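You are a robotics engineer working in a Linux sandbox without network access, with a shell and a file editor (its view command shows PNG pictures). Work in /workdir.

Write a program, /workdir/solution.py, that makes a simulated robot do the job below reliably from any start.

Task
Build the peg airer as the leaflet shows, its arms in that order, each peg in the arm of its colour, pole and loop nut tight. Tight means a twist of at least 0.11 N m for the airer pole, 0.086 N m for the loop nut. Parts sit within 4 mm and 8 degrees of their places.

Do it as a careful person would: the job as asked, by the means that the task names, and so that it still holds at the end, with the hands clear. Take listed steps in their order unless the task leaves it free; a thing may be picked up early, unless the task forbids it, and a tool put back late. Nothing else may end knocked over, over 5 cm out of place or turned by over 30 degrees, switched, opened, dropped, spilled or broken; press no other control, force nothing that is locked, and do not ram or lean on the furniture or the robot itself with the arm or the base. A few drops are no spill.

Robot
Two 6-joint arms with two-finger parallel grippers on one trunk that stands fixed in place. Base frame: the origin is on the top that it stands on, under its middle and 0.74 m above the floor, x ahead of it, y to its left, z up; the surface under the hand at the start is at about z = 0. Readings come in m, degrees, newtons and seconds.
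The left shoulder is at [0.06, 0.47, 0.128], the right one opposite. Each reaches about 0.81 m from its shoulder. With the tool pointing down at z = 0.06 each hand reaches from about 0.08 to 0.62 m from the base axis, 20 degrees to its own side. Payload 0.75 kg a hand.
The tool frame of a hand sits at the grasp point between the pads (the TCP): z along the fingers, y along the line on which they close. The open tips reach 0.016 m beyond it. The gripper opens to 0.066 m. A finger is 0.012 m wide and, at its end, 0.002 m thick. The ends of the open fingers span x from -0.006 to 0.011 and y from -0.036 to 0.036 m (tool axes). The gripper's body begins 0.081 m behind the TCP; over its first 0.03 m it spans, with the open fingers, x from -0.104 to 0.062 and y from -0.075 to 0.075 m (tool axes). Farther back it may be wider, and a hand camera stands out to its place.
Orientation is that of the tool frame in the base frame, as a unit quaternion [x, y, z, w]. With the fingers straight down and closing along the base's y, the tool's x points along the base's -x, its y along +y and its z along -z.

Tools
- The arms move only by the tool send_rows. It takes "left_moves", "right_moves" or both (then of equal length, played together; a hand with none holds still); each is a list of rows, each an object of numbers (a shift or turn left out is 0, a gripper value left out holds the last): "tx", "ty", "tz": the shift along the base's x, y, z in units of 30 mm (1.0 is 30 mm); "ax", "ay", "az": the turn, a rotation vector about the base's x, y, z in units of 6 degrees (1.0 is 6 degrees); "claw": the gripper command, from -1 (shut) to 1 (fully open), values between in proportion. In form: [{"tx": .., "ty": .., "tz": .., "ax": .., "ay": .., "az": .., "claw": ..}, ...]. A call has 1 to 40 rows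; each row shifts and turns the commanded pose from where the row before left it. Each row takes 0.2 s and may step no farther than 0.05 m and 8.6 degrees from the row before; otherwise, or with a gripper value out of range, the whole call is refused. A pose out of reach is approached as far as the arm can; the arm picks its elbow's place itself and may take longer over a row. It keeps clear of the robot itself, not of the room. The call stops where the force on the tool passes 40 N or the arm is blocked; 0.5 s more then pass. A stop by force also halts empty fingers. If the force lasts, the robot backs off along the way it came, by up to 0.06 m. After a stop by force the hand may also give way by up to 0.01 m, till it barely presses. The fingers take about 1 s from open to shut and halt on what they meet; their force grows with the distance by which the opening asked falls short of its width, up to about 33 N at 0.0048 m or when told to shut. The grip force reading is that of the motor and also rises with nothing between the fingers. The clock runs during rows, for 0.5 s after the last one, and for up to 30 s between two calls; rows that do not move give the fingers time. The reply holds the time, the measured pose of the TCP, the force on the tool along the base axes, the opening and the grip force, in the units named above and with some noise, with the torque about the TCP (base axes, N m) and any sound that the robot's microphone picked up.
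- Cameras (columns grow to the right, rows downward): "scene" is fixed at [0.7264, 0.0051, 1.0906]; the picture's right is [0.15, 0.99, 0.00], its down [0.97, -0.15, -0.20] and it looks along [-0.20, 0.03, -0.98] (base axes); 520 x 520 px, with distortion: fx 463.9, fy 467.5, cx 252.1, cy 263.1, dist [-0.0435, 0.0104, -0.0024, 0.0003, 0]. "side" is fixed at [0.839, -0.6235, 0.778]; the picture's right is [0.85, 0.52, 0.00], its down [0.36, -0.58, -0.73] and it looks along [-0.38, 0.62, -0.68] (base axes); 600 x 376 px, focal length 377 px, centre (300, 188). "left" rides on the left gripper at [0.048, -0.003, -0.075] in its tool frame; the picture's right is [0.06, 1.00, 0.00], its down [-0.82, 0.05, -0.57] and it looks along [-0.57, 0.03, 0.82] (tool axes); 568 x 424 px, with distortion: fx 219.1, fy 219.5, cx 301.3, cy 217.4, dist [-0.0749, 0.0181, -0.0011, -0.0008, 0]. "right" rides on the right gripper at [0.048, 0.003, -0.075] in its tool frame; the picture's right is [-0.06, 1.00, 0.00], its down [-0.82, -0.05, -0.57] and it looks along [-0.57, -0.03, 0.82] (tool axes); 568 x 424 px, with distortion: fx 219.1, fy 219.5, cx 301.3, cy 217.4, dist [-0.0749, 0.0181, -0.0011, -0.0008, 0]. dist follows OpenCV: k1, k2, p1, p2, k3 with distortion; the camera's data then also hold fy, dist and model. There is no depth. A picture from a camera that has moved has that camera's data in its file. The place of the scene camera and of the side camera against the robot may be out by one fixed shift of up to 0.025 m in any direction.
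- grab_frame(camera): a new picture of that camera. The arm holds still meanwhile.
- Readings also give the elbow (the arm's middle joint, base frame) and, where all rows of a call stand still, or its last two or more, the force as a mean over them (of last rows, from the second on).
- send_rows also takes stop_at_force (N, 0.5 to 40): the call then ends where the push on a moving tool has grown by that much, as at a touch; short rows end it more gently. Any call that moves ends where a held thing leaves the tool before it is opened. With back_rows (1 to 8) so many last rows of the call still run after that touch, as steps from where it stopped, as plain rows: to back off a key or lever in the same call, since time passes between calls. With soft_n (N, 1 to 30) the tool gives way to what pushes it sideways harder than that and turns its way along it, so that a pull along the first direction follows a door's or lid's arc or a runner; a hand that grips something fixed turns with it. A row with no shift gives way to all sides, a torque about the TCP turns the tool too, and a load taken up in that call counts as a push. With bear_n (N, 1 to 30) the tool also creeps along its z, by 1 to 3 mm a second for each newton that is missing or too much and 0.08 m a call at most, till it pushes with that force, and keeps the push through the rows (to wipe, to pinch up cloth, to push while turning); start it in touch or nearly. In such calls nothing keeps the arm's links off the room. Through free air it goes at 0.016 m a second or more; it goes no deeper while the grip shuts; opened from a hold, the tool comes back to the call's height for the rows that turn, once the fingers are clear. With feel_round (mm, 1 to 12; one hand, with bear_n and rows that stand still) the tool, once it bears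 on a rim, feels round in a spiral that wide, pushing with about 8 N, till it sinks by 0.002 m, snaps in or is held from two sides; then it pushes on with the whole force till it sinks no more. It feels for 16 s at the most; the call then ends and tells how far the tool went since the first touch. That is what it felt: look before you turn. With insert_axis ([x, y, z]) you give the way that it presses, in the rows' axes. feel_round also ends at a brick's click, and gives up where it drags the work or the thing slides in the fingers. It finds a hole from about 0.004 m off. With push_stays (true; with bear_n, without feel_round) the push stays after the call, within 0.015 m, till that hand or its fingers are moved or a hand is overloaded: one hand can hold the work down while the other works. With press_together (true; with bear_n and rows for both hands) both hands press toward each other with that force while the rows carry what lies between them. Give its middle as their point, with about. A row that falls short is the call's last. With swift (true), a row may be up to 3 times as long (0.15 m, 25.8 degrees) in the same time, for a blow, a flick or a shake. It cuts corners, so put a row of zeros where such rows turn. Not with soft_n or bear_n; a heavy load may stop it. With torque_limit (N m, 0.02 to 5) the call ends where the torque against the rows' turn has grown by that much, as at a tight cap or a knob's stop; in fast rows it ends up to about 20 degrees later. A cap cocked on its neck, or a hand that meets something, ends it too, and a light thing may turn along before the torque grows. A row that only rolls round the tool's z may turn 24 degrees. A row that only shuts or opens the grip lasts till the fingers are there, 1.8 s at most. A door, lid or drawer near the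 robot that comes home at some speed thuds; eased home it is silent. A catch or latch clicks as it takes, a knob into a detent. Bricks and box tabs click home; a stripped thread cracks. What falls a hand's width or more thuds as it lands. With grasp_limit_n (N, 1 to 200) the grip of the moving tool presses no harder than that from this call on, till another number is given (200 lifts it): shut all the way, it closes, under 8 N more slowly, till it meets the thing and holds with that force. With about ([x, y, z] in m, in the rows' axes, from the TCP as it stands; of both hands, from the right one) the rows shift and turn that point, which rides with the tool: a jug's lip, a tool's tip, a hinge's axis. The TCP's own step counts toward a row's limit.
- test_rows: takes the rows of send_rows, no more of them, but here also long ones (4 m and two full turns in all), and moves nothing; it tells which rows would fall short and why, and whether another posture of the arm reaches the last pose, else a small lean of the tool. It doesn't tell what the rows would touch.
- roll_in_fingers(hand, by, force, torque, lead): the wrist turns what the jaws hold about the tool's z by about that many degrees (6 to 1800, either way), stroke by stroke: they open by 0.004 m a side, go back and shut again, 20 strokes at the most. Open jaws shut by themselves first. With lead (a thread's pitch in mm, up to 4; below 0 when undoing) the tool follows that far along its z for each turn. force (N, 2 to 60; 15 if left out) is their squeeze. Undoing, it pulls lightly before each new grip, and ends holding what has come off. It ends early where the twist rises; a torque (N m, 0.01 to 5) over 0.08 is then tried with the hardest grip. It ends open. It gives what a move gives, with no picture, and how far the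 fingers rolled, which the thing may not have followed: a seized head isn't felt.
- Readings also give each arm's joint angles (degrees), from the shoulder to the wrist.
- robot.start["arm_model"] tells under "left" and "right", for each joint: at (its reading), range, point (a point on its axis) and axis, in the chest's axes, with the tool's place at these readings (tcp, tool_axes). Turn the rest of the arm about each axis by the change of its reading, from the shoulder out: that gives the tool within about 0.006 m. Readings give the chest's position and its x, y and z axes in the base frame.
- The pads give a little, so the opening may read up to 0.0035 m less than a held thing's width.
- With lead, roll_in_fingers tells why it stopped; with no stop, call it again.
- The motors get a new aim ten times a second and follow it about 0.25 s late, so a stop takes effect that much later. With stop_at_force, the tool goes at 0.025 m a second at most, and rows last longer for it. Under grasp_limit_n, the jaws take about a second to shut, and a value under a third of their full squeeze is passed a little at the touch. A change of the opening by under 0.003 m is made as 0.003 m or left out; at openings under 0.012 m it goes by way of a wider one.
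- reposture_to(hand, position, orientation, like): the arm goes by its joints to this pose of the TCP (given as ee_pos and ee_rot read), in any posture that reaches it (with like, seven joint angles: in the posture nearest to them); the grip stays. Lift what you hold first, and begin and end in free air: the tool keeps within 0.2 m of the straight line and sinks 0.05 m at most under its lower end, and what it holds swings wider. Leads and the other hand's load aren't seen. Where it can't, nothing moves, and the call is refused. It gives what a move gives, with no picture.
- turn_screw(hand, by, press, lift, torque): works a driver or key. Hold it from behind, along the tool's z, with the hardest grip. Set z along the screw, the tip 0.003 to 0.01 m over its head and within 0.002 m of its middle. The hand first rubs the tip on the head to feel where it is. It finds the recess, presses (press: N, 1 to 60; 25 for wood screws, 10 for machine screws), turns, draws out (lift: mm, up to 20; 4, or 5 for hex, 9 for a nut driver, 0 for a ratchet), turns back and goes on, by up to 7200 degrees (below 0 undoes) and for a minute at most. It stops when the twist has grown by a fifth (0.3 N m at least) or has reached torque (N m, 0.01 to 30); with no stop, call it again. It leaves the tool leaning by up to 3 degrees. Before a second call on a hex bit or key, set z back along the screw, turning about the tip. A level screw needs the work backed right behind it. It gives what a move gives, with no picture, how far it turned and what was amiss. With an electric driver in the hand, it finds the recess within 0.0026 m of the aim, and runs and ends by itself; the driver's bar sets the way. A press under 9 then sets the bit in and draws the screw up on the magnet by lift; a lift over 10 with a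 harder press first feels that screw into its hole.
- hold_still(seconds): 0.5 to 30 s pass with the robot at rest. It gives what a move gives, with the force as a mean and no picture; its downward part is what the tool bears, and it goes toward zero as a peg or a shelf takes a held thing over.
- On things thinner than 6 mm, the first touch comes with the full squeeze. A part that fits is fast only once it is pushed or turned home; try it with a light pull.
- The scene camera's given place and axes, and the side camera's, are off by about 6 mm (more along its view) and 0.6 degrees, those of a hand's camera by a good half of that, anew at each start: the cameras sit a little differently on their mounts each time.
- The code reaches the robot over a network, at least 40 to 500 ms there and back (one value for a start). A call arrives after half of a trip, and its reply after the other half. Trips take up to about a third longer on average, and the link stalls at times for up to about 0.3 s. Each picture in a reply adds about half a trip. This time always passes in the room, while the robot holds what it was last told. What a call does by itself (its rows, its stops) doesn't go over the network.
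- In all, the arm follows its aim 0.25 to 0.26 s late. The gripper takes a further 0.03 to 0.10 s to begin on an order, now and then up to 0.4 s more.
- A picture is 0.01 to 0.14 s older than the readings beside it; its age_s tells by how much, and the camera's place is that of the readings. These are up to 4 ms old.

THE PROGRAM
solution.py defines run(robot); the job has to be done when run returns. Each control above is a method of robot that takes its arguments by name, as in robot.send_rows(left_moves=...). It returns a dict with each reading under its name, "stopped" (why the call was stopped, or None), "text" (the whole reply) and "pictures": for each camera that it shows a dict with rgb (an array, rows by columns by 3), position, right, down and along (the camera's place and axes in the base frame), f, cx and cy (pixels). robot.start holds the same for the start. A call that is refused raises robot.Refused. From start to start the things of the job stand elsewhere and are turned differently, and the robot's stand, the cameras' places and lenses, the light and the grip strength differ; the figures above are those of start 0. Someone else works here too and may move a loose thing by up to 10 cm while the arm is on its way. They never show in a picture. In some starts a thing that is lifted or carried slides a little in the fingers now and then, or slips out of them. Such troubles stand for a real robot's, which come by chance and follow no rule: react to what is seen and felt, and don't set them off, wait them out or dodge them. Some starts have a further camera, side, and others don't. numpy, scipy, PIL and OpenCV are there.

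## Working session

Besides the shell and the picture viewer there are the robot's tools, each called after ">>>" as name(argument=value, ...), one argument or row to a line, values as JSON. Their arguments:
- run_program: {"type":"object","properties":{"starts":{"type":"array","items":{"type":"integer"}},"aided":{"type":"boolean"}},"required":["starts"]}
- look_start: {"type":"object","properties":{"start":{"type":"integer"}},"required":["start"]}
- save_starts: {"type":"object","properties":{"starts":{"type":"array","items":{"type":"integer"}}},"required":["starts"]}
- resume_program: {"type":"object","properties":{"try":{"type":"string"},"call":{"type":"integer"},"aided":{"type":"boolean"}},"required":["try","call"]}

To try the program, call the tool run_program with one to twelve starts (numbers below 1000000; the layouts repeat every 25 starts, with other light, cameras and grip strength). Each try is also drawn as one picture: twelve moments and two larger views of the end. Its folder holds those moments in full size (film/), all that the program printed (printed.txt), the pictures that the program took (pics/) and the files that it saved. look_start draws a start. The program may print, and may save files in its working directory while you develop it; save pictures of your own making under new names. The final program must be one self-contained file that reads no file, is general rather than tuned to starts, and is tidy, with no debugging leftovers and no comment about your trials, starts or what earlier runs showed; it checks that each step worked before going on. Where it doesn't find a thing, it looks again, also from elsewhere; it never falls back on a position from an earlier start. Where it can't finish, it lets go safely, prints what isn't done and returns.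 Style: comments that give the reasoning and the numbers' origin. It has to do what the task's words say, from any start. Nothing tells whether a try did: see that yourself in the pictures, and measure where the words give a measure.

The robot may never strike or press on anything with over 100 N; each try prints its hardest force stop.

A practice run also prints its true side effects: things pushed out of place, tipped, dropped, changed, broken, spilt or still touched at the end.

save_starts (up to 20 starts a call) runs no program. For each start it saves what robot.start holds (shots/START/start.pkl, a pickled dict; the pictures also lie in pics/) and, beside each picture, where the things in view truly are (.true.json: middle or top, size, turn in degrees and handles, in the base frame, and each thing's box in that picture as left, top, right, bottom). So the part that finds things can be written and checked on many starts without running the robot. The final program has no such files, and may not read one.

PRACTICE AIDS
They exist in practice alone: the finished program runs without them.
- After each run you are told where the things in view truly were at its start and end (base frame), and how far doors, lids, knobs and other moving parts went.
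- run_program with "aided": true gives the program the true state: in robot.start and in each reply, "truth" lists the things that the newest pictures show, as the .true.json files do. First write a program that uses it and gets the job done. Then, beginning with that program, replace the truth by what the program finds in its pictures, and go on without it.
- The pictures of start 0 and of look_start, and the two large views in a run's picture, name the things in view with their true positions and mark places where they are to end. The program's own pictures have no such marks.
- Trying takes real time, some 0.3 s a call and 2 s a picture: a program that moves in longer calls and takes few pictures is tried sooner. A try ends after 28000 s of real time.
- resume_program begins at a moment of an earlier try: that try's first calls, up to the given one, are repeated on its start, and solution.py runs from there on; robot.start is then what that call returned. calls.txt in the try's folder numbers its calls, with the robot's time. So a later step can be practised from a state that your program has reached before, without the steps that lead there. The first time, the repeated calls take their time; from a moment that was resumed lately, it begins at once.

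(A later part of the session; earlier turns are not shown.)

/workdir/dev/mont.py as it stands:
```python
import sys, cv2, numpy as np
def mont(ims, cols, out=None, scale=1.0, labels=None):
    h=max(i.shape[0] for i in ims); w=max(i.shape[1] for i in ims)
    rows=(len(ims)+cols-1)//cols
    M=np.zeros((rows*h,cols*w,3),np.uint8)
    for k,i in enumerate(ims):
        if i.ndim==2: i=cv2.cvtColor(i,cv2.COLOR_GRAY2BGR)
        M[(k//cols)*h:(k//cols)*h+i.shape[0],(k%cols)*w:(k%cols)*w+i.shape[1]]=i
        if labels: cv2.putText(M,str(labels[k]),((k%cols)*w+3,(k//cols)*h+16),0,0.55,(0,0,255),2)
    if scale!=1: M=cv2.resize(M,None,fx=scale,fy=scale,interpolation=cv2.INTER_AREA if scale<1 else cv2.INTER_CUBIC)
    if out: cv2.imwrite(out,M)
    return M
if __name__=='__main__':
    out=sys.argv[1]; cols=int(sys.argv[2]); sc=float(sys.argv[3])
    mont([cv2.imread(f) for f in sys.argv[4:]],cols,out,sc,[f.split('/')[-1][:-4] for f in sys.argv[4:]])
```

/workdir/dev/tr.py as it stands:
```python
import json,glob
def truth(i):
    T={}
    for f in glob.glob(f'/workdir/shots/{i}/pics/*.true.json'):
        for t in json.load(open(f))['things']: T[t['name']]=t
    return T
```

```bash
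cd /workdir && cat src/d_shapes.py src/e_find.py
```

```text
# ---------------------------------------------------------------- shapes

def joined(pieces):
    """Pieces of outline as four arrays: points, tangents and the normals of the two faces that meet there."""
    return [np.concatenate(column) for column in zip(*[np.broadcast_arrays(*piece) for piece in pieces])]


def spaced(length, pitch=5 * MM):
    """Fractions along an edge, as a column, that keep off its corners."""
    n = int(np.clip(length / pitch, 3, 24))
    return np.arange(1, n + 1)[:, None] / (n + 1)


def circle(n):
    a = (np.arange(n) + 0.5) * 2 * np.pi / n
    return np.c_[np.cos(a), np.sin(a), np.zeros(n)]


class Round:
    """An upright cylinder, tube or cone; sizes in mm."""

    def __init__(self, radius, low, high, top=None, bore=0, x=0):
        self.radius, self.low, self.high, self.bore, self.middle = radius * MM, low * MM, high * MM, bore * MM, X * x * MM
        self.slope = 0 if top is None else (top - radius) / (high - low)

    def radius_at(self, z):
        return self.radius + self.slope * (z - self.low)

    def distance(self, P):
        out, z = norm(P[..., :2] - self.middle[:2]), P[..., 2]
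        d = np.maximum((out - self.radius_at(z)) / np.hypot(1, self.slope), np.maximum(self.low - z, z - self.high))
        return np.maximum(d, self.bore - out) if self.bore else d

    def edges(self, eye):
        U = circle(int(20 + 800 * self.radius))
        pieces = []
        for z, face in ((self.low, -Z), (self.high, Z)):
            pieces.append((self.middle + U * self.radius_at(z) + Z * z, np.cross(Z, U), unit(U - self.slope * Z), face))
            if self.bore:
                pieces.append((self.middle + U * self.bore + Z * z, np.cross(Z, U), -U, face))
        z = self.low + (self.high - self.low) * spaced(self.high - self.low)
        graze = np.arccos(np.clip(self.radius_at(eye[2]) / norm((eye - self.middle)[:2]), -1, 1)) / DEG
        for side in (1, -1):
            u = rz(bearing(eye - self.middle) + side * graze) @ X
            P = self.middle + u * self.radius_at(z) + Z * z
            normal, bend = unit(u - self.slope * Z), 0.02 * unit(eye - P)
            pieces.append((P, unit(Z + self.slope * u), normal + bend, normal - bend))
        return joined(pieces)


class Metal(Round):
    """A round of bare metal, which has no colour to go by."""


class Block:
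    def __init__(self, low, high, axes=np.eye(3)):
        self.middle, self.half, self.axes = np.add(high, low) * MM / 2, np.subtract(high, low) * MM / 2, axes

    def distance(self, P):
        return (abs(P @ self.axes - self.middle) - self.half).max(-1)

    def edges(self, eye):
        pieces = [(self.middle + self.half * (a * (2 * spaced(2 * a @ self.half) - 1) + i * b + j * c), a, i * b, j * c)
                  for a, b, c in ((X, Y, Z), (Y, Z, X), (Z, X, Y)) for i in (1, -1) for j in (1, -1)]
        return [column @ self.axes.T for column in joined(pieces)]


class Pocket(Block):
    def edges(self, eye):
        P, along, a, b = super().edges(eye)
        mouth = (a + b)[:, 2] > 0
        inward = Z - (a + b)[mouth]
        return P[mouth] - Z * MM, along[mouth], Z + 0.01 * inward, 0.01 * inward - Z


class Loop:
    def __init__(self, radius, wire, height):
        self.radius, self.wire, self.height = radius * MM, wire * MM, height * MM

    def distance(self, P):
        return np.hypot(np.hypot(P[..., 0], P[..., 2] - self.height) - self.radius, P[..., 1]) - self.wire

    def edges(self, eye):
        U = circle(32)[:, [0, 2, 1]]
        core, along = U * self.radius + Z * self.height, np.cross(Y, U)
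        sight = unit(eye - core)
        return joined([(core + self.wire * n, along, n + 0.1 * sight, n - 0.1 * sight)
                       for n in (unit(np.cross(along, sight)), unit(np.cross(sight, along)))])


def rim(x, y):
    return [Block((-a, b - 4, 0), (a, b, 7), rz(turn)) for a, b, turn in ((x, y, 0), (y, x, 90), (x, y, 180), (y, x, 270))]


SHAPES = {
    'foot': ([Round(68, 0, 10.7)], [Round(68, 10.7, 21, top=16), Round(4, 21, 32)]),
    'pole': ([Round(11, 0, 90.5), Metal(6, 90, 139), Metal(3.8, 139, 151.5)], []),
    'hub': ([Round(36, 0, 24)] + [Pocket((15.35, -5, -1), (29.3, 5, 25), rz(72 * k)) for k in range(5)],
            [Round(11.3, 24, 37)]),
    'arm': ([Block((-6.5, -6, 18), (115, 6, 32)), Block((-6.5, -4.5, 0), (6.5, 4.5, 18)),
             Round(14.6, 18, 32, bore=10.2, x=127.5)], []),
    'disc': ([Round(26.3, 0, 12)], []),
    'nut': ([Round(13, 0, 14), Loop(14.6, 3.6, 31)], []),
    'peg': ([Round(13, 64.5, 75), Round(9.5, 50, 64.5), Round(4.3, 0, 50, top=7)], []),
    'parts tray': ([Block((-135, -120, 0), (135, 120, 4)), Block((-120, -110, 68), (-85, 110, 74))] + rim(135, 120),
                   [Block((-120, y, 0), (-85, y + 6, 70)) for y in (-110, 104)]),
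    'arm tray': ([Block((-135, -120, 0), (135, 120, 4))] + rim(135, 120),
                 [Block((-122, y, 0), (100, y + 8, 24)) for y in (-44, 36)]),
    'canopy': ([Round(165, 134, 160), Round(157, 83, 134, bore=143), Round(68, 0, 20), Round(20, 20, 210)], []),
    'berth': ([Round(25, 0, 88)], []),
    'leaflet': ([Block((-210, 0, -8), (210, 303, 0))], []),
}


class Body:
    def __init__(self, kind, colour, T=None):
        self.kind, self.colour, self.T, self.strayed = kind, colour, T, False
        self.drawn, unseen = SHAPES[kind]
        self.solids = [solid for solid in self.drawn + unseen if not isinstance(solid, Pocket)]
        self.points = np.concatenate([solid.edges(X + Z)[0][::2] for solid in self.solids])

    def __str__(self):
        return f'{self.colour} {self.kind}'

    def distance(self, P):
        P = apply(inv(self.T), P)
        return np.min([solid.distance(P) for solid in self.solids], 0)

    def outline(self, view, others=()):
        """The points of the outline that the view can show, and the way out of the body at each."""
        eye, R = view.T[:3, 3], self.T[:3, :3]
        edges = [solid.edges(apply(inv(self.T), eye)) for solid in self.drawn]
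        mouth, metal = [np.concatenate([np.full(len(e[0]), isinstance(s, sort)) for s, e in zip(self.drawn, edges)])
                        for sort in (Pocket, Metal)]
        P, along, a, b = [column @ R.T for column in joined(edges)]
        P += self.T[:3, 3]
        sight = unit(eye - P)
        out = unit(np.cross(along, sight))
        out *= np.sign(np.sum(out * (a + b), 1))[:, None]
        keep = (np.sum(a * sight, 1) * np.sum(b * sight, 1) < 0) & view.shows(view.project(P))
        keep &= ~metal | (norm(eye - P) < 0.09)
        P, along, out, sight, mouth, metal = [column[keep] for column in (P, along, out, sight, mouth, metal)]
        beside = (P + 0.3 * MM * np.where(mouth[:, None], R[:, 2], out))[:, None]
        ray = sight[:, None] * (np.r_[0:4, 4:40:3, 40:160:6] * MM)[:, None]
        keep = (self.distance(beside + ray).min(1) > 0) & (mouth | (self.distance(beside - ray).min(1) > 0))
        for other in others:
            if other is not self and norm(other.T[:3, 3] - self.T[:3, 3]) < 0.25:
                keep &= other.distance(beside + ray[:, 4:]).min(1) > 0
        return P[keep], along[keep], out[keep], metal[keep]


def edge_search(view, uv, normal, colour, metal, reach):
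    steps = np.arange(-reach - 2, reach + 2.1, 0.5)
    line = uv[:, None] + normal[:, None] * steps[:, None]
    profile = np.mean([view.colours(line + k * normal[:, None, ::-1] * [-1, 1]) for k in (-1, 0, 1)], 0)
    change = norm(profile[:, 2:] - profile[:, :-2])[:, 2:-2]
    like = likeness(colour, profile, graded=True)
    before, here, after, steps = change[:, :-2], change[:, 1:-1], change[:, 2:], steps[4:-4]
    fading = np.where(metal[:, None], 0.5, np.clip(like[:, :-8] - like[:, 8:], 0, 1))
    worth = (here >= before) * (here > after) * here / (here + 10) * fading
    pick = np.arange(len(uv)), (worth * np.exp(-0.5 * (steps / reach) ** 2)).argmax(1)
    bulge = np.maximum(2 * here - before - after, 1e-6)
    return steps[pick[1]] + 0.25 * np.clip((after - before) / bulge, -1, 1)[pick], worth[pick]


def fit(bodies, views, spread, others=(), pivot=None, reaches=(8, 5, 3, 2)):
    starts = [body.T for body in bodies]
    pivot = frame(starts[0][:3, 3]) if pivot is None else pivot
    spread = np.array(spread) * np.repeat([MM, DEG], 3)
    x = np.zeros(6)
    for reach in reaches:
        rows, misses, worths = [np.zeros((0, 6))], [[]], [[]]
        for body, view in itertools.product(bodies, views):
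            P, along, out, metal = body.outline(view, others)
            if len(P) < 5:
                continue
            uv = view.project(P)
            slope = (view.project(P[:, None] + np.eye(3) * 1e-4) - uv[:, None]) / 1e-4
            normal = unit(np.einsum('ni,nij->nj', along, slope))[:, ::-1] * [-1, 1]
            pull = np.einsum('nij,nj->ni', slope, normal)
            side = np.sign(np.sum(pull * out, 1))[:, None]
            miss, worth = edge_search(view, uv, normal * side, body.colour, metal, reach)
            rows.append(side * np.c_[pull @ pivot[:3, :3], np.cross(P - pivot[:3, 3], pull) @ pivot[:3, :3]] * spread)
            misses.append(miss)
            worths.append(worth)
        J, miss, worth = np.concatenate(rows), np.concatenate(misses), np.concatenate(worths)
        step = np.zeros(6)
        for _ in range(5):
            weight = worth / (1 + ((miss - J @ step) / (reach / 4)) ** 2)
            step = np.linalg.solve(J.T @ (J * weight[:, None]) + 2 * np.eye(6), J.T @ (weight * miss) - 2 * x)
        x += step
        for body, start in zip(bodies, starts):
            body.T = pivot @ twist(x * spread) @ inv(pivot) @ start
    ST['n'] = len(miss)
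    return np.sum((abs(miss - J @ step) < 1.2) & (worth > 0.08)) / (len(miss) + 5)


# ---------------------------------------------------------------- finding things

CELL = 3 * MM
# How each thing can rest: its pose, the turns about the vertical worth trying, and how far it may tilt (degrees).
RESTS = {
    'foot': [(frame(), [0], 0)],
    'pole': [(frame(Z * 4 * MM), [0], 0.3), (frame(Z * 14 * MM, ry(90)), range(0, 360, 8), 3)],
    'hub': [(frame(Z * 4 * MM), range(0, 72, 9), 0.3)],
    'disc': [(frame(Z * 4 * MM), [0], 0.3)],
    'nut': [(frame(Z * 4 * MM), range(0, 180, 20), 0.3), (frame(Z * 17 * MM, rx(98)), range(0, 360, 15), 8)],
    'arm': [(frame(Z * 6 * MM), range(0, 360, 6), 0.5), (frame(Z * MM, ry(7.5)), range(0, 360, 6), 3)],
    'peg': [(frame(), [0], 0.5), (frame(Z * 8 * MM, ry(85)), range(0, 360, 15), 8)],
    'parts tray': [(frame(), range(-90, 90, 5), 0), (frame(), range(90, 270, 5), 0)],
    'arm tray': [(frame(), range(-90, 90, 5), 0)],
}


def layers(body, views, others, ground):
    """A function of height: how much of the body's colour the views agree on, over each ground cell."""
    images = []
    for view in views:
        clear = np.float32(view.clear)
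        for other in others:
            if other is not body and (other.colour == body.colour or other.kind == 'leaflet'):
                C = apply(inv(view.T), other.outline(view)[0])
                C = C[C[:, 2] > 0.03]
                if len(C) > 2:
                    cv2.fillConvexPoly(clear, cv2.convexHull(np.int32(view.pixels(C))), 0)
        images.append(np.dstack([likeness(body.colour, view.smooth * view.gain) * clear, clear]))

    @functools.cache
    def layer(height):
        total = np.full(ground.shape[:2] + (2,), [0, 0.15])
        for view, image in zip(views, images):
            C = apply(inv(view.T), ground + Z * height)
            total += sample(image, view.pixels(C)) * ((C[..., 2] > 0.03) / (1 + (norm(C) / 0.4) ** 6))[..., None]
        return np.float32(total[..., 0] / total[..., 1])
    return layer


def slices(body, pose):
    """Level slices through a resting body as matched filters: positive in it, negative in a band round it."""
    extent = apply(pose, np.concatenate([solid.edges(X + Z)[0] for solid in body.drawn]))
    n = int(norm(extent[:, :2]).max() / CELL) + 5
    heights = np.arange(2 * MM, extent[:, 2].max(), 7 * MM)
    z, x, y = np.meshgrid(heights, *[np.arange(-n, n + 1) * CELL] * 2, indexing='ij')
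    P = apply(inv(pose), np.stack([x, y, z], -1))
    inside = np.zeros(z.shape, np.float32)
    for solid in body.drawn:
        inside[solid.distance(P) < 0] = not isinstance(solid, Pocket)
    grown = lambda cells: np.array([cv2.dilate(level, cv2.getStructuringElement(cv2.MORPH_ELLIPSE, (7, 7))) for level in cells])
    band = grown(inside) * (1 - np.maximum.accumulate(inside))
    inside *= grown(band)
    return [(h, level) for h, level in zip(heights, inside / inside.sum() - 0.8 * band / band.sum()) if level.any()], n


def find(body, views, others, low, high):
    """Looks for the body between two corners of the table and gives it the best pose; returns its support."""
    x, y = np.meshgrid(np.arange(low[0], high[0], CELL), np.arange(low[1], high[1], CELL), indexing='ij')
    ground = np.dstack([x, y, 0 * x])
    layer = layers(body, views, others, ground)
    guesses = []
    for pose, turns, tilt in RESTS[body.kind]:
        filters, n = slices(body, pose)
        scores = np.array([sum(cv2.filter2D(layer(h), -1, cv2.warpAffine(level, cv2.getRotationMatrix2D((n, n), turn, 1), level.shape),
                                            borderType=cv2.BORDER_REPLICATE) for h, level in filters) for turn in turns])
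        for _ in range(3):
            k, i, j = np.unravel_index(scores.argmax(), scores.shape)
            guesses.append((scores[k, i, j], frame(ground[i, j], rz(turns[k])) @ pose, tilt))
            scores[:, norm(ground - ground[i, j]) < 0.02] = -1
    top = max(guess[0] for guess in guesses)
    best = 0, body.T
    for score, body.T, tilt in guesses:
        if score > max(0.6 * top, 0.05):
            near = sorted((view for view in views if len(body.outline(view, others)[0]) > 12),
                          key=lambda view: norm(view.T[:3, 3] - body.T[:3, 3]))[:7]
            support = fit([body], near, (8, 8, 3 if tilt else 0, tilt, tilt, 8), others)
            if support > (0.3 if score > 0.4 else 0.5):
                best = max(best, (support + 0.5 * score / top, body.T), key=lambda b: b[0])
            DBG.append((round(float(score), 2), round(float(support), 2)))
    body.T = best[1]
    return best[0] > 0


def read_leaflet(points, views):
    """The leaflet as a body, and the arms' colours in its figure from above, anticlockwise."""
    normal, offset = main_plane(points[(abs(points - [0.2, 0, 0.16]) < [0.2, 0.35, 0.13]).all(1)], 60)
    across = unit(np.cross(Z, normal))
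    sheet = frame(X * offset / normal[0], np.c_[across, np.cross(normal, across), normal])
    x, y = np.meshgrid(np.arange(-350, 351), np.arange(110))
    pages, sharpness = [], []
    for view in views:
        C = apply(inv(view.T) @ sheet, np.dstack([x, y, 0 * x]) * MM)
        uv = view.pixels(C)
        seen = view.shows(uv) & (C[..., 2] > 0)
        page = np.float32(np.log(view.colours(uv) + 5))
        pages.append(page - cv2.blur(cv2.dilate(cv2.blur(page, (5, 5)), np.ones((41, 41))), (21, 21)))
        sharpness.append(seen * (view.T[:3, 3] @ normal - offset) / norm(C) ** 2)
    page = np.median(np.take_along_axis(np.array(pages), np.argsort(sharpness, 0)[-3:, ..., None], 0), 0)
    x, y = np.meshgrid(*[np.arange(-39, 40)] * 2)
    out, turn = np.hypot(x, y), np.arctan2(y, x) / DEG + 90
    spokes = (abs(wrap(turn, 72)) * DEG * out < 3) & (abs(out - 29) < 9)
    match = cv2.matchTemplate(np.float32(-page.mean(2)), np.float32(spokes * 0.6 + (out < 16)), cv2.TM_CCOEFF_NORMED)
    _, score, _, (i, j) = cv2.minMaxLoc(match)
    inks = [page[j:j + 79, i:i + 79][spokes & (abs(wrap(turn - 72 * k)) < 36)].mean(0) for k in range(5)]
    hues = np.array([bearing([r - g, g - b]) for r, g, b in inks])
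    order = min(itertools.permutations(COLOURS), key=lambda order: norm(wrap(hues - [HUES[c][0] for c in order])))
    note('leaflet', score, j, hues, order)
    if score < 0.6:
        return None, None
    return Body('leaflet', 'paper', sheet @ frame(X * (i + 39 - 350 - 133) * MM)), order
```

```bash
cd /workdir && cat src/f_plan.py
```

```text
# ---------------------------------------------------------------- planning

def skin(low, high):
    """Points at most 18 mm apart on the faces of a box that is given in mm."""
    P = np.array(list(itertools.product(*[np.linspace(a, b, (b - a) // 18 + 2) for a, b in zip(low, high)])))
    return P[((P == low) | (P == high)).any(1)] * MM


HOUSING = np.concatenate([skin((-35, 24, -110), (30, 75, -62)), skin((-35, -75, -110), (30, -24, -62)),
                          skin((30, -25, -112), (62, 25, -72)), skin((-112, -28, -140), (30, 28, -81))])
FINGER = np.r_[np.linspace([(8, 0, 16), (8, 2.5, 16), (-1, 0, 16), (-1, 2.5, 16)],
                           [(20, 0, -37), (20, 22, -37), (-28, 0, -54), (-28, 22, -54)], 10).reshape(-1, 3) * MM, KNUCKLE]
PAD, TIP = np.array([[3, 0, 9], [8, 0, 16]]) * MM

Grip = collections.namedtuple('Grip', 'pose width turns leans rise drawback short', defaults=[0, 0])
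ALL_ROUND = range(0, 360, 12)
CROSSWISE = [*range(-144, -47, 8), *range(48, 145, 8)]
GRIPS = {
    'foot': [Grip(frame(Z * 30.7 * MM), 8 * MM, (66, 78, 90, 102, 114, 246, 258, 270, 282, 294), range(-32, 33, 8), 0.05)],
    'pole': [Grip(frame(Z * 79 * MM), 22 * MM, ALL_ROUND, range(-120, 121, 10), 0.095)],
    'hub': [Grip(frame(Z * 33 * MM), 22 * MM, ALL_ROUND, range(-40, 41, 5), 0.05)],
    'arm': [Grip(frame(np.array([x, 0, 25]) * MM), 12 * MM, (0, 180), range(-42, 43, 4), 0.04, drawback)
            for x, drawback in ((13, 0), (44, 4))],
    'disc': [Grip(frame(Z * 10 * MM), 52 * MM, ALL_ROUND, range(-40, 41, 5), 0.05)],
    'nut': [Grip(frame(Z * 11 * MM), 26 * MM, (0, 180), range(-120, 121, 5), 0.07),
            Grip(frame(Z * 11 * MM), 26 * MM, (-30, -15, 15, 30, 150, 165, 195, 210), range(-40, 41, 5), 0.07, 3),
            Grip(frame(Z * 7 * MM), 26 * MM, (90, 270), CROSSWISE, 0.07)],
    'peg': [Grip(frame(Z * 70 * MM), 26 * MM, ALL_ROUND, range(-144, 145, 8), 0.08),
            Grip(frame(Z * 38 * MM), 12 * MM, ALL_ROUND, CROSSWISE, 0.05, np.inf),
            Grip(frame(Z * 70 * MM), 26 * MM, ALL_ROUND, CROSSWISE, 0.04, np.inf, 5 * MM)],
}
HEAD = 76 * MM * Z
PERIOD = {'foot': 360, 'pole': 12, 'hub': 72, 'arm': 360, 'disc': 12, 'nut': 12, 'peg': 12}
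LIKED_LEAN = {'pole': (0, 10), 'hub': (5, 25), 'arm': (-18, 20), 'disc': (5, 25), 'nut': (0, 20), 'peg': (25, 45)}
Way = collections.namedtuple('Way', 'cost turn lean spare slanted grip')


def grasp(grip, turn, lean):
    """The tool's frame in the frame of the part."""
    return grip.pose @ frame(R=pointing(turn, lean)) @ frame(-PAD - grip.short * Z)


def cheapest(ways, then):
    return min([(way.cost + then[way.turn, way.lean], way) for way in ways], default=(np.inf, None))


def approach(arm, T, retreat, lenient=False):
    """Postures along a straight retreat from the tool frame T, or None where the arm cannot follow it."""
    path = []
    for share in (0, 0.2, 0.55, 1):
        q = arm.joints(shifted(T, retreat * share), 0.604 if lenient else 0.598)
        if q is None or q[4] < 15 - 5 * lenient or max(abs(q[[3, 5]])) > 160 + 8 * lenient or (path and max(abs(q - path[-1])) > 30):
            return None
        path.append(q)
    return path


def spheres(arm, path, width):
    """The centres of spheres that cover the arm in each posture of the path, and their radii."""
    hand = np.concatenate(fingers(FINGER, min(width, OPEN)) + [HOUSING])
    P = []
    for q in path:
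        T, (shoulder, _, elbow, wrist, _, _) = arm.tool(q), arm.chain(q)[1]
        bends = [shoulder, shoulder + rz(q[0]) @ ry(q[1]) @ (UPPER_ARM * Z), elbow, wrist, apply(T, -0.14 * Z)]
        links = np.linspace(bends[:-1], bends[1:], 8).reshape(-1, 3)
        P.append(np.r_[apply(T, hand), links])
    return np.array(P), np.repeat([0, 5 * MM, 40 * MM], [2 * len(FINGER), len(HOUSING), len(links)])


class Limb:
    """An arm as an obstacle for the other one, with 20 mm to spare."""

    def __init__(self, arm, path):
        P, radius = spheres(arm, path, OPEN)
        self.T, self.points, self.radius = frame(), P.reshape(-1, 3), np.tile(radius, len(P)) + 0.02
        self.tree = KDTree(self.points)

    def distance(self, P):
        distance, nearest = self.tree.query(P)
        return distance - self.radius[nearest]


class Scene:
    def __init__(self):
        self.things = []

    def gaps(self, P, radius, skip=None):
        """The least gap of each set of spheres to the table and to each thing, up to 40 mm."""
        gaps = [(P[..., 2] - radius).min(-1)]
        for thing in self.things:
            if thing is not skip:
                corners = apply(thing.T, thing.points)
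                near = np.all((P > corners.min(0) - 0.04 - radius[:, None]) & (P < corners.max(0) + 0.04 + radius[:, None]), -1)
                distance = np.ones(near.shape)
                distance[near] = thing.distance(P[near])
                gaps.append((distance - radius).min(-1))
        return np.minimum(np.stack(gaps, -1), 0.04)

    def arm_gaps(self, arm, path, width):
        return self.gaps(*spheres(arm, path, width), arm.load)

    def body_gaps(self, body, poses):
        return self.gaps(np.array([apply(T, body.points) for T in poses]), np.zeros(len(body.points)), body)

    def route(self, arm, goal):
        """A path by the joints to the goal, which lifts the shoulder on the way as far as it takes to pass clear."""
        t = np.linspace(0, 1, 41)[:, None]
        best = 0, None
        for lift, fold in itertools.product((0, 4, 8, 13, 20, 30, 40), (0, 0.8)):
            path = arm.q + (goal - arm.q) * (t - 0.9 * np.sin(2 * np.pi * t) / (2 * np.pi))
            path += np.sin(np.pi * t) * [0, -lift, fold * lift, 0, 0, 0]
            gaps = self.arm_gaps(arm, path, arm.width)
            if arm.load:
                gaps = np.minimum(gaps, self.body_gaps(arm.load, [arm.tool(q) @ arm.held for q in path]))
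            needed = np.clip(np.minimum(gaps[0] + 0.08 * t, gaps[-1] + 0.08 * (1 - t)), MM, 0.025)
            room = np.min(1 + (gaps - needed)[2:-2] / np.maximum(needed[2:-2], 5 * MM))
            best = max(best, (room, path), key=lambda b: b[0])
            if room > 0.85:
                break
        if best[1] is None:
            note('  route', arm.q, goal, gaps.min(0) / MM, gaps.argmin(0))
            raise Trouble(f'the {arm.name} arm has no clear way')
        return best[1]

    def costs(self, arm, tools, retreats, width, lenient=False):
        """How awkward each tool frame is to come to and leave; infinite where it cannot be done."""
        tips = np.concatenate(fingers(FINGER[:4], width))
        paths = [approach(arm, T, retreat, lenient) if T[2, 2] < -0.1 and apply(T, tips)[:, 2].min() > -MM else None
                 for T, retreat in zip(tools, retreats)]
        reached = [k for k, path in enumerate(paths) if path]
        costs = np.full(len(paths), np.inf)
        if reached:
            q = np.array([paths[k] for k in reached])
            gaps = self.arm_gaps(arm, q.reshape(-1, 6), width).reshape(len(q), 4, -1).min(1)
            strain = ((q[..., 3] / 200) ** 2 + (q[..., 5] / 250) ** 4 + ((np.maximum([52, 40] - q[..., [2, 4]], 0) / [15, 30]) ** 2).sum(-1)).max(1)
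            costs[reached] = np.where(gaps.min(1) > (-4 * MM if lenient else MM), strain + 3 * np.exp(-gaps / (6 * MM)).sum(1), np.inf)
        return costs

    @contextlib.contextmanager
    def imagining(self, absent=(), present=()):
        """The scene without some of its things and with some others."""
        real = self.things
        self.things = [thing for thing in real if thing not in absent] + list(present)
        try:
            yield
        finally:
            self.things = real

    def grasps(self, arm, grip, pose, spare, slanted=False, lenient=False):
        """The cost of each grasp, by turn and lean, on a body in that pose."""
        tools = [pose @ grasp(grip, turn, lean) for turn in grip.turns for lean in grip.leans]
        retreats = [grip.rise * (-T[:3, 2] if slanted else Z) for T in tools]
        return self.costs(arm, tools, retreats, grip.width + 2 * spare, lenient).reshape(-1, len(grip.leans))

    def lifts(self, body, retreat):
        gaps = self.body_gaps(body, [shifted(body.T, retreat * share) for share in np.linspace(0, 1, 6)])
        return np.all((gaps[0] < -2 * MM) | (gaps[1:] > -MM))

    def picks(self, arm, body, grip, lenient=False):
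        """Each way to take the body up from where it is."""
        ways = []
        for spare, slanted in [(8 * MM, False), (4 * MM, False), (5 * MM, True)]:
            if not ways if slanted else self.lifts(body, grip.rise * Z):
                costs = self.grasps(arm, grip, body.T, spare, slanted, lenient) + (spare < 8 * MM)
                for i, j in np.argwhere(costs < np.inf):
                    T = body.T @ grasp(grip, grip.turns[i], grip.leans[j])
                    if not slanted or self.lifts(body, -grip.rise * T[:3, 2]):
                        ways.append(Way(costs[i, j], i, j, spare, slanted, grip))
        return ways

    def puts(self, arm, body, grip, pose, rise):
        """The cost of letting go in that pose, by the grasp's turn and lean; the body may be turned as it looks alike."""
        period = PERIOD[body.kind]
        turns = grip.turns if period == 360 else ALL_ROUND
        with self.imagining([body]):
            costs = self.grasps(arm, grip._replace(turns=turns, rise=rise), shifted(pose, 6 * MM * Z), 4 * MM)
        return np.array([costs[abs(wrap(np.array(turns) - turn, period)) <= 6].min(0) for turn in grip.turns])

    def free_holes(self, peg):
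        holes = [self.rack.T @ frame(np.array([-103, 43 * k, 9.5]) * MM) for k in range(-2, 3)]
        return [T for T in holes if np.sum(self.body_gaps(peg, [T]) < 4 * MM) == 1]

    def free_places(self, body, arms):
        """Poses in which the body can lie on the table or a tray, the roomiest places first."""
        rests = RESTS[body.kind][body.kind in ('arm', 'peg'):]
        rest = min((pose for pose, _, _ in rests), key=lambda pose: abs(pose[2, 2] - body.T[2, 2]))
        corners = apply(rest, body.points)
        rest = shifted(rest, -(corners.min(0) + corners.max(0)) / 2 * [1, 1, 0])
        patch = np.concatenate([circle(24) * r for r in np.linspace(0, np.ptp(corners, axis=0)[:2].max() / 2 + 0.012, 6)])
        P = np.array(list(itertools.product(np.arange(0.2, 0.7, 0.02), np.arange(-0.6, 0.6, 0.02), (0, 4 * MM))))
        distance = lambda P: np.min([thing.distance(P) for thing in self.things if thing is not body], 0)
        on_table = self.table.find_simplex((P[:, None] + patch)[..., :2]).min(1) >= 0
        borne = (P[:, 2] == 0) | (distance(P[:, None] + patch - MM * Z).max(1) < 0)
        P = P[on_table & borne & (norm(P - self.canopy.T[:3, 3]) > 0.22) & (distance(P[:, None] + np.r_[patch + MM * Z, patch + 0.015 * Z]).min(1) > 0)]
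        headroom = distance(P[:, None] + np.outer(np.arange(0.09, 0.3, 0.04), Z)).min(1)
        P, worth = P[headroom > 0.03], headroom[headroom > 0.03]
        for arm in arms:
            worth -= 2 * (norm((P - arm.shoulder)[:, :2]) - 0.45) ** 2
        for _ in range(8):
            if len(P):
                best = P[worth.argmax()]
                yield [frame(best, rz(turn)) @ rest for turn in range(0, 360, 30)]
                P, worth = P[norm(P - best) > 0.06], worth[norm(P - best) > 0.06]

    def mounts(self, arm, body, goal, rise):
        """For each grip that will do for setting the body in, the cost by the grasp's turn and lean."""
        liked, within = LIKED_LEAN[body.kind]
        return [(grip, self.puts(arm, body, grip, goal, rise) + ((np.array(grip.leans) - liked) / within) ** 2 + grip.drawback)
                for grip in GRIPS[body.kind] if grip.drawback < np.inf]

    def plan(self, arms, body, goal, rise, lenient=False):
        """How to take the body so that the first arm can set it in at goal: (arm, way, where to put it down first)."""
        mounts = self.mounts(arms[0], body, goal, rise)
        cost, way = min((cheapest(self.picks(arms[0], body, grip, lenient), then) for grip, then in mounts), key=lambda c: c[0])
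        if cost < np.inf:
            note('  direct', body, cost, way.grip.leans[way.lean], way[3:5], way.grip.drawback, lenient)
            return arms[0], way, None
        return self.detour(arms, body, mounts, rise, lenient)

    def detour(self, arms, body, mounts, rise, lenient=False):
        berths = [Body('berth', None, thing.T) for thing in self.things
                  if thing.kind == 'peg' and thing.T[2, 3] < 3 * MM < thing.T[2, 2] - 0.9 and thing is not body and not lenient]
        for arm, grip in itertools.product(arms, GRIPS[body.kind]):
            ways = self.picks(arm, body, grip, lenient)
            if not ways:
                continue
            best, enough = (np.inf, None, None), 10
            with self.imagining([body], [self.canopy, *berths]):
                holes = self.free_holes(body) if grip is GRIPS['peg'][0] else []
                for stops in itertools.chain([holes], self.free_places(body, {arm, arms[0]})):
                    for stop in stops:
                        then = self.mounts(arm, body, stop, rise)[0][1] if stops is holes else self.puts(arm, body, grip, stop, 0.04)
                        cost, way = cheapest(ways, then)
                        if cost < best[0]:
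                            with self.imagining(present=[Body(body.kind, body.colour, stop)]):
                                cost += min(np.min(self.grasps(arms[0], last, stop, 8 * MM) + then) for last, then in mounts)
                            best = min(best, (cost, way, stop), key=lambda b: b[0])
                    if best[0] < enough:
                        break
                    enough += 0.5
            if best[0] < np.inf:
                note('  via', body, best[2][:3, 3] / MM, best[2][2, 2], best[0], grip.leans[best[1].lean], grip.width, grip.short, lenient)
                return arm, *best[1:]

    def presses(self, arms, pegs):
        """The cost and the tool frames for each arm's fingertips on its peg's head, both at the same time."""
        total, chosen, limbs = 0, [], []
        for arm, peg in zip(arms, pegs):
            ways = np.array(list(itertools.product(range(0, 360, 15), range(15, 76, 10))))
            tools = [frame(apply(peg.T, HEAD), pointing(*way)) @ frame(-TIP) for way in ways]
            with self.imagining([peg], limbs):
                costs = self.costs(arm, [shifted(T, -0.012 * Z) for T in tools], [0.052 * Z] * len(ways), 8 * MM)
            costs += ((ways[:, 1] - 25) / 30) ** 2
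            if costs.min() == np.inf:
                return np.inf, None
            total += costs.min()
            chosen.append(tools[costs.argmin()])
            limbs.append(Limb(arm, approach(arm, chosen[-1], 0.04 * Z, True)))
        return total, chosen

    def work_spot(self, arms, leaflet, trays):
        P = np.array(list(itertools.product(np.arange(0.3, 0.55, 3 * MM), np.arange(-0.1, 0.25, 3 * MM), [0])))
        rim = P[:, None] + circle(48) * 0.068 + 3 * MM * Z
        tips = P[:, None] + circle(48) * 0.155 + 0.083 * Z
        P = P[np.min([apply(inv(leaflet.T), tips)[..., 2]] + [tray.distance(rim) for tray in trays], (0, 2)) > 4 * MM]
        left, right = [norm((P - arm.shoulder)[:, :2]) for arm in arms]
        return P[np.argmin(right + 5 * np.maximum(left - 0.53, 0))]
```

```bash
cd /workdir && cat dev/hooks.py dev/mk.sh dev/dry.py dev/replay.py dev/pics.py dev/setup.py dev/ed.py; ls runs cache | head -120; df -h /workdir | tail -1
```

```text
import pickle, traceback, time
np.set_printoptions(precision=4, suppress=True, linewidth=400)
DBG=[]; LOG=[]; REC=[]; ST={'clock':0,'truth':{},'G':np.eye(4),'pic':0}
def note(*a):
    s=' '.join(' '.join(str(np.round(x,1 if isinstance(x,np.ndarray) and abs(x).max()>1 else 2) if isinstance(x,(np.ndarray,float)) else x).split()) for x in a)
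    LOG.append(f"{ST['clock']:.0f} c{len(REC)} p{ST['pic']} {s}")
MID={'arm':(.068,0,.016),'peg':(0,0,.038),'foot':(0,0,.016),'hub':(0,0,.0185),'disc':(0,0,.006),'nut':(0,0,.025),'pole':(0,0,.076),'parts tray':(0,0,.037),'arm tray':(0,0,.012)}
def true_of(b): return next((t for n,t in ST['truth'].items() if n.endswith(b.kind) and (b.colour not in COLOURS or b.colour in n)),None)
def spy(tag,b):
    if tag=='survey':
        B=[t for t in b.scene.things if t.kind in MID and 'tray' not in t.kind and true_of(t)]
        if B:
            P=np.array([apply(t.T,MID[t.kind]) for t in B])[:,:2]; Q=np.array([true_of(t)['centre'] for t in B])[:,:2]
            p,q=P.mean(0),Q.mean(0); R=rz(np.angle(np.sum(((Q-q)@[1,1j])*np.conj((P-p)@[1,1j])))/DEG); ST['G']=frame(np.r_[q,0]-R@np.r_[p,0],R)
        return
    t=true_of(b)
    if t and t['pic']==ST['pic']: LOG[-1]+=f" | err {((apply(ST['G']@b.T,MID[b.kind])-t['centre'])/MM).round(1).tolist()} tilt {np.arccos(min(b.T[2,2],1))/DEG:.0f}/{t['tilt']}"
def peek(J,pair):
    if 'truth' in J.robot.start:
        out=[]
        for n,p in zip(('right','left'),pair):
            J.robot.grab_frame(camera=n)
            out+=[(t['centre'][2],t['tilt']) if t and t['pic']==ST['pic'] else None for t in (true_of(p),true_of(J.bars[J.pegs.index(p)]))]
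        note('    true',*out,true_of(J.foot)['tilt'])
class Recorder:
    def __init__(s,robot): s.r=robot; s.start=robot.start; s.Refused=robot.Refused; s.first=s.strip(robot.start)
    def strip(s,r): return {**r,'pictures':{c:{k:v for k,v in p.items() if k!='rgb'} for c,p in r.get('pictures',{}).items()}}
    def __getattr__(s,n):
        def f(**k):
            t0=time.time(); r=getattr(s.r,n)(**k); r['wall']=(t0,time.time(),time.process_time()); REC.append((n,k,s.strip(r))); ST['clock']=r.get('clock',ST['clock'])
            if n=='grab_frame':
                ST['pic']+=1
                for t in r.get('truth',()): ST['truth'][t['name']]=dict(t,pic=ST['pic'])
            for key in r:
                if 'sound' in key or 'heard' in key: note('SOUND',r[key])
            if ST['clock']>LIMIT: raise RuntimeError('time limit')
            return r
        return f
LIMIT=3000
plain_run=run
def run(robot):
    rec=Recorder(robot)
    try: plain_run(rec)
    except Exception: note(traceback.format_exc()); print(traceback.format_exc()[-300:])
    open('log.txt','w').write('\n'.join(LOG)+'\n'); pickle.dump((rec.first,REC),open('rec.pkl','wb'))
    print([l.split(' ',3)[3] for l in LOG if 'TROUBLE' in l][:4])
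#!/bin/sh
cd /workdir; cat src/*.py dev/hooks.py > solution.py; [ -n "$1" ] && echo "LIMIT=$1" >> solution.py; python3 -c "import solution"
exec(open('/workdir/dev/off.py').read())
import traceback
spy=peek=lambda *a:None
def steer(self,aims,rest=0,most=0): self.aim=aims[-1]; self.q=self.aim.copy(); self.reply['left_moment']=[0,0,.3*(J.turned[J.nut]>2200 if J.nut in J.built else J.turned[J.pole]>1100)]
PLAY=PLAY*0
Arm.steer=steer
def jaws(self,w):
    self.width=min(w,OPEN)
    if w==0:
        d,w=min((norm((t.T@g.pose)[:3,3]-apply(self.tool(),PAD)),g.width) for t in J.scene.things for g in GRIPS.get(t.kind,()))
        if d<.01: self.width=w
    return self.width
Arm.jaws=jaws
def seat(self,point,place,rim,floor,*a,**k):
    self.line(shifted(self.tool(),np.r_[place[:2],floor]-apply(self.tool(),point))); return floor
Arm.seat=seat
fit=lambda *a,**k:1
ST['n']=0; Job.see_airer=lambda s,v:s.stand_airer(s.foot.T)
class V_: pass
def look(self,arm):
    if not arm.load: arm.jaws(OPEN)
    v=V_(); v.q=arm.q; return v
Job.look=look; Job.inspect=lambda s,a:s.stand_airer(s.foot.T); Job.search=lambda s,b:0
def job(run):
    global J,note
    out=[]; note=lambda *a:out.append(' '.join(str(np.round(x,2)) if isinstance(x,(np.ndarray,float)) else str(x) for x in a)) if a[0].strip() not in ('settle','refit','grip','stroke','mount','drag','height','proud','bear') else 0
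    class R: start=pickle.load(open(f'runs/{run}/log.pkl','rb'))[0]
    J=Job(R); t0=time.time()
    for a,c in zip(J.arms,pickle.load(open(f'cache/{run}.pkl','rb'))[0]): a.cal=c; a.sag=np.zeros(6); a.q=a.aim=PARK.copy()
    def survey():
        W=pickle.load(open(f'cache/{run}.world','rb')); J.leaflet=Body(*W[0]); J.places.update({p:frame(R=rz(72*k))@frame([o,0,h]) for P,o,h in ((J.bars,POCKET,.116),(J.pegs,POCKET+RING,.0835)) for k,p in enumerate(P)})
        J.scene.things=[J.leaflet,J.foot,J.disc,J.hub,J.pole,J.nut,*J.trays,*J.bars,*J.pegs]
        for b in J.scene.things: b.T=[w[2] for w in W if w[:2]==(b.kind,b.colour)][0]
    J.survey=survey
    try: J.build(); J.finish(); res='OK'
    except Exception as e: res='FAIL '+(str(e) if isinstance(e,Trouble) else traceback.format_exc()[-260:])
    open(f'cache/{run}.dry','w').write('\n'.join(out))
    short=[o for o in dict.fromkeys(out) if o.startswith(('TROUBLE','press'))]
    return f'{run[9:]} t{time.time()-t0:.0f} {res} via {sum("via" in o for o in out)} {short}'
runs=[r for r in survey_runs() if len(sys.argv)<2 or r[9:] in sys.argv[1:]]
print('\n'.join(pmap(job,runs)))
exec(open('/workdir/dev/off.py').read())
from pics import picfiles
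def trace(run):
    "per call: dict(n,name,q,aim,T(nominal),rows,reply)"
    f,R=pickle.load(open(f'runs/{run}/rec.pkl','rb'))[:2]
    A={n:Arm(None,n,f) for n in ('left','right')}; C={n:a.nominal(a.q) for n,a in A.items()}; out=[None]
    for n,k,r in R:
        name=k.get('hand') or k.get('camera') or ('left' if 'left_moves' in k else 'right'); a=A[name]; rows=k.get(name+'_moves',[])
        if n=='reposture_to': C[name]=frame(k['position'],Rotation.from_quat(k['orientation']).as_matrix())
        for w in rows:
            g=lambda *s:np.array([w.get(x,0) for x in s]); C[name]=frame(C[name][:3,3]+g('tx','ty','tz')*.03,Rotation.from_rotvec(g('ax','ay','az')*6*DEG).as_matrix()@C[name][:3,:3])
        if n!='grab_frame': a.read(r)
        out.append(dict(n=n,name=name,q=a.q,aim=a.joints(C[name],.6058),T=a.nominal(a.q),rows=rows,r=r,w=a.width))
    return out
def show(O,i,j):
    for k in range(i,j+1):
        o=O[k]
        if o['n']=='grab_frame': print(k,'pic'); continue
        print(k,f"{o['r']['clock']:.1f}",len(o['rows']),((o['T']-O[j]['T'])[:3,3]/MM).round(1),'dq',(o['q']-O[j]['q']).round(2)[:5],'aim-q',None if o['aim'] is None else (o['aim']-o['q']).round(2)[:5],round(o['w']/MM,1))
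    print('q',O[j]['q'].round())
def views_of(run):
    "all views of a recorded run (index = picture number), with truth in the robot's calibrated frame"
    f,R=pickle.load(open(f'runs/{run}/rec.pkl','rb'))[:2]; F=picfiles(run); rd=lambda f:cv2.imread(f)[:,:,::-1]
    A={n:Arm(None,n,f) for n in ('left','right')}
    for n in A: View(A[n],dict(f['pictures'][n],rgb=rd(f'runs/{run}/pics/000_{n}.png')))
    V=[None]
    for c,(n,k,r) in enumerate(R):
        name=k.get('hand') or k.get('camera') or ('left' if 'left_moves' in k else 'right')
        if n=='grab_frame':
            v=View(A[name],dict(r['pictures'][name],rgb=rd(F[len(V)]))); v.truth={t['name']:t for t in r.get('truth',())}; v.call=c+1; v.k=len(V); V.append(v)
        else: A[name].read(r)
    cf=f'cache/{run}.pkl'
    if not os.path.exists(cf):
        P=calibrate(list(A.values()),V[1:25]); pickle.dump(([a.cal for a in A.values()],P),open(cf,'wb'))
    for a,c in zip(A.values(),pickle.load(open(cf,'rb'))[0]): a.cal=c
    for v in V[1:]: v.place()
    return V
MID={'arm':(.068,0,.016),'peg':(0,0,.038),'foot':(0,0,.016),'hub':(0,0,.0185),'disc':(0,0,.006),'nut':(0,0,.025),'pole':(0,0,.076)}
def true_body(t,G):
    k=t['name'].split()[-1]; c={'foot':'slate','disc':'slate','hub':'white','nut':'white','pole':'white'}.get(k,t['name'].split()[0])
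    if k in MID: return Body(k,c,G@frame(t['centre'],rz(t['yaw']-18*(k=='hub')))@frame(-np.array(MID[k])))
def truth_frame(run,V):
    cf=f'cache/{run}.G'
    if not os.path.exists(cf):
        T={}; [T.update(v.truth) for v in V[1:25]]; P=[];Q=[]
        for n in ('airer foot','airer hub','red airer arm','blue airer arm','loop nut'):
            b=true_body(T[n],np.eye(4)); c=b.T[:2,3]; find(b,V[1:25],[],c-.04,c+.04); P.append(T[n]['centre']); Q.append(apply(b.T,MID[b.kind]))
        pickle.dump(rigid(np.array(P),np.array(Q)),open(cf,'wb'))
    return pickle.load(open(cf,'rb'))
def full_runs(): return sorted(d[5:-8] for d in glob.glob('runs/0[3-9]*/rec.pkl'))
def matches(v,b,others=(),k=3,size=400,centre=None):
    im=cv2.resize(v.rgb[:,:,::-1],None,fx=k,fy=k,interpolation=cv2.INTER_CUBIC)
    P,along,out,*rest=b.outline(v,others); uv=v.project(P); t=unit(v.project(P+along*1e-4)-uv); n=t[:,::-1]*[-1,1]; n*=np.sign(np.sum(n*(v.project(P+out*1e-4)-uv),1))[:,None]
    miss,worth=edge_search(v,uv,n,b.colour,*rest,2)
    for p,m,w in zip(uv,miss,worth): cv2.circle(im,tuple(np.round(((p+.5)*k-.5)*16).astype(int).tolist()),22,(0,0,0) if w<=.08 else (0,255,0) if abs(m)<1.2 else (255,0,255),-1,cv2.LINE_AA,4)
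    return cv2.getRectSubPix(im,(size,size),tuple((((uv.min(0)+uv.max(0))/2+.5)*k).tolist()))
def history(run,*names):
    f,R=pickle.load(open(f'runs/{run}/rec.pkl','rb'))[:2]; p=0; last={}
    for c,(n,k,r) in enumerate(R):
        if n!='grab_frame': continue
        p+=1
        for t in r.get('truth',()):
            if any(x in t['name'] for x in names):
                s=np.r_[t['centre'],t['tilt']/2000]; o=last.get(t['name'])
                if o is None or abs(s-o[0]).max()>.0025: print('p',None if o is None else o[1],p,'c',c+1,t['name'],t['centre'],t['yaw'],t['tilt'])
                last[t['name']]=s,p
import sys,glob; sys.path.insert(0,'/workdir/dev')
from mont import *
def picfiles(run):
    F=[f for f in glob.glob(f'/workdir/runs/{run}/pics/*.png') if not f.split('/')[-1].startswith('000_')]
    return [None]+sorted(F,key=lambda f:int(f.split('/')[-1].split('_')[0]))
if __name__=='__main__':
    # run crop(x0,y0,x1,y1 or -) scale cols pics...
    run,crop,sc,cols,*ks=sys.argv[1:]; F=picfiles(run)
    c=[0,0,999,999] if crop=='-' else list(map(int,crop.split(',')))
    mont([cv2.resize(cv2.imread(F[int(k)])[c[1]:c[3],c[0]:c[2]],None,fx=float(sc),fy=float(sc),interpolation=cv2.INTER_CUBIC if float(sc)>1 else cv2.INTER_AREA) for k in ks],int(cols),'/workdir/v/a.png',1,ks)
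exec(open('/workdir/dev/dry.py').read().split('def job(')[0])
def setup(n):
    global J
    run=[r for r in survey_runs() if r[9:]==str(n)][0]
    class R: start=pickle.load(open(f'runs/{run}/log.pkl','rb'))[0]
    J=Job(R)
    for a,c in zip(J.arms,pickle.load(open(f'cache/{run}.pkl','rb'))[0]): a.cal=c; a.sag=np.zeros(6); a.q=a.aim=PARK.copy()
    W=pickle.load(open(f'cache/{run}.world','rb')); J.leaflet=Body(*W[0]); J.places.update({p:frame(R=rz(72*k))@frame([o,0,h]) for P,o,h in ((J.bars,POCKET,.116),(J.pegs,POCKET+RING,.0835)) for k,p in enumerate(P)})
    S=J.scene; S.things=[J.leaflet,J.foot,J.disc,J.hub,J.pole,J.nut,*J.trays,*J.bars,*J.pegs]
    for b in S.things: b.T=[w[2] for w in W if w[:2]==(b.kind,b.colour)][0]
    S.table = Delaunay(np.concatenate([apply(t.T, t.points) for t in S.things] + [[a.shoulder for a in J.arms]])[:, :2])
    S.canopy, S.rack = Body('canopy', None, frame(S.work_spot(J.arms, J.leaflet, J.trays))), J.trays[0]
    return J,S
def sub(f,a,b,n=1):
    f='/workdir/'+f; s=open(f).read(); assert s.count(a)>=1,(f,a); open(f,'w').write(s.replace(a,b) if n==0 else s.replace(a,b,n))
def cut(f,a,b,new):
    f='/workdir/'+f; s=open(f).read(); i=s.index(a); j=s.index(b,i) if b else len(s); open(f,'w').write(s[:i]+new+s[j:])
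A,B,C,D,E,F,G=['src/'+n+'.py' for n in ('a_core','b_view','c_calib','d_shapes','e_find','f_plan','g_job')]
cache:
027_start0.dry
027_start0.fit
027_start0.pkl
027_start0.world
027_start102.dry
027_start102.fit
027_start102.pkl
027_start102.world
027_start103.dry
027_start103.fit
027_start103.pkl
027_start103.world
027_start25.dry
027_start25.fit
027_start25.pkl
027_start25.world
028_start106.dry
028_start106.fit
028_start106.pkl
028_start106.world
028_start107.dry
028_start107.fit
028_start107.pkl
028_start107.world
028_start108.dry
028_start108.fit
028_start108.pkl
028_start108.world
028_start109.dry
028_start109.fit
028_start109.pkl
028_start109.world
028_start110.dry
028_start110.fit
028_start110.pkl
028_start110.world
028_start111.dry
028_start111.fit
028_start111.pkl
028_start111.world
028_start113.dry
028_start113.fit
028_start113.pkl
028_start113.world
028_start114.dry
028_start114.fit
028_start114.pkl
028_start114.world
028_start117.dry
028_start117.fit
028_start117.pkl
028_start117.world
028_start121.dry
028_start121.fit
028_start121.pkl
028_start121.world
028_start123.dry
028_start123.fit
028_start123.pkl
028_start123.world
028_start124.dry
028_start124.fit
028_start124.pkl
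028_start124.world
029_start101.dry
029_start101.fit
029_start101.pkl
029_start101.world
029_start104.dry
029_start104.fit
029_start104.pkl
029_start104.world
029_start105.dry
029_start105.fit
029_start105.pkl
029_start105.world
029_start112.dry
029_start112.fit
029_start112.pkl
029_start112.world
029_start115.dry
029_start115.fit
029_start115.pkl
029_start115.world
029_start116.dry
029_start116.fit
029_start116.pkl
029_start116.world
029_start118.dry
029_start118.fit
029_start118.pkl
029_start118.world
029_start119.dry
029_start119.fit
029_start119.pkl
029_start119.world
029_start120.dry
029_start120.fit
029_start120.pkl
029_start120.world
029_start122.dry
029_start122.fit
029_start122.pkl
029_start122.world
030_start0.G
030_start0.pkl
030_start117.G
030_start117.pkl
030_start118.G
030_start118.pkl
031_start104.G
031_start104.pkl
031_start107.G
031_start107.pkl
031_start110.G
031_start110.pkl
031_start118.G
031_start118.pkl
033_start133.pkl
/dev/vda        252G  1.9G   80G   3% /
```

```bash
cd /workdir && ls runs | tail -30; ls runs/035_start126 runs/035_start133; ls runs/035_start126/pics 2>/dev/null | wc -l; ls pics | head; cat dev/off.py; ls shots | head -30
```

```text
029_start112
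029_start115
029_start116
029_start118
029_start119
029_start120
029_start122
030_start0
030_start117
030_start118
031_start104
031_start107
031_start110
031_start118
032_start128
032_start131
032_start133
032_start145
033_start128
033_start133
033_start144
033_start145
034_start126
034_start128
034_start133
034_start145
035_start126
035_start128
035_start133
035_start145
runs/035_start126:
calls.txt
film.png
log.txt
printed.txt
rec.pkl
solution.py

runs/035_start133:
calls.txt
film.png
log.txt
printed.txt
rec.pkl
solution.py
0
import os; os.environ['OMP_NUM_THREADS']=os.environ['OPENBLAS_NUM_THREADS']='1'
import sys,glob,time,json,itertools; sys.path.insert(0,'/workdir/dev'); os.chdir('/workdir')
for _f in sorted(glob.glob('src/*.py'))+['dev/aid.py']: exec(compile(open(_f).read(),_f,'exec'))
from mont import mont
import tr
SC=np.r_[[MM]*3,[DEG]*8,[MM]*3,[DEG]*3]
def survey_runs(): return sorted([d[5:-8] for d in glob.glob('runs/02[7-9]_*/log.pkl')],key=lambda d:int(d.split('start')[1]))
def load(run):
    S,L=pickle.load(open(f'runs/{run}/log.pkl','rb')); A={n:Arm(None,n,S) for n in ('left','right')}; V=[]; T={t['name']:t for t in S['truth']}
    rd=lambda f:cv2.imread(f)[:,:,::-1]
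    for n in A: View(A[n],dict(S['pictures'][n],rgb=rd(f'runs/{run}/pics/000_{n}.png')))
    F=[f for f in sorted(glob.glob(f'runs/{run}/pics/*.png')) if '000_' not in f.split('/')[-1]]
    for f,(n,r,g) in zip(F,L):
        A[n].read(r); v=View(A[n],dict(g['pictures'][n],rgb=rd(f))); v.truth={t['name']:t for t in g['truth']}; T.update(v.truth); V.append(v)
    return list(A.values()),V,T
def cached(run,redo=False):
    A,V,T=load(run); f=f'cache/{run}.pkl'
    if redo or not os.path.exists(f):
        P=calibrate(A,V); pickle.dump(([a.cal for a in A],P),open(f,'wb'))
    C,P=pickle.load(open(f,'rb'))
    for a,c in zip(A,C): a.cal=c
    for v in V: v.place()
    return A,V,T,P
def pmap(f,X):
    import multiprocessing as mp; cv2.setNumThreads(0)
    with mp.get_context('fork').Pool(2) as p: return p.map(f,X,1)
def bodies_from(T):
    B={}
    for n,t in T.items():
        F=frame(t['centre'][:2]+[t['foot_top_z'][0]],rz(t['yaw'])); k=n.split()[-1]; c=n.split()[0]
        if t['tilt']>5 or k=='leaflet': continue
        if k=='tray': k=n[6:]; c='grey'; F=F@frame(R=rz(-90*(k=='parts tray')))
        if k=='arm': F=F@frame([-.068,0,0])
        if k=='hub': F=F@frame(R=rz(-18))
        B[n]=Body(k,{'foot':'slate','disc':'slate','hub':'white','nut':'white','pole':'white'}.get(k,c),F)
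    return B
def rigid(P,Q):
    "2D rigid transform taking P to Q"
    p,q=P[:,:2].mean(0),Q[:,:2].mean(0); a=np.angle(np.sum(((Q[:,:2]-q)@[1,1j])*np.conj((P[:,:2]-p)@[1,1j]))); R=rz(a/DEG)
    return frame(np.r_[q,0]-R@np.r_[p,0],R)
def overlay(v,B,others=(),k=2,box=None):
    im=cv2.resize(v.rgb[:,:,::-1],None,fx=k,fy=k,interpolation=cv2.INTER_CUBIC)
    for b in B:
        for p in v.project(b.outline(v,others)[0]): cv2.circle(im,tuple(np.round(((p+.5)*k-.5)*16).astype(int).tolist()),14,(0,0,0),-1,cv2.LINE_AA,4)
    if box is not None: im=cv2.getRectSubPix(im,(box[1],box[1]),tuple(((v.project(box[0])+.5)*k).tolist()))
    return im
0
1
10
11
12
13
14
15
16
17
18
19
2
20
21
22
23
24
25
26
27
28
29
3
30
31
32
33
34
35
```

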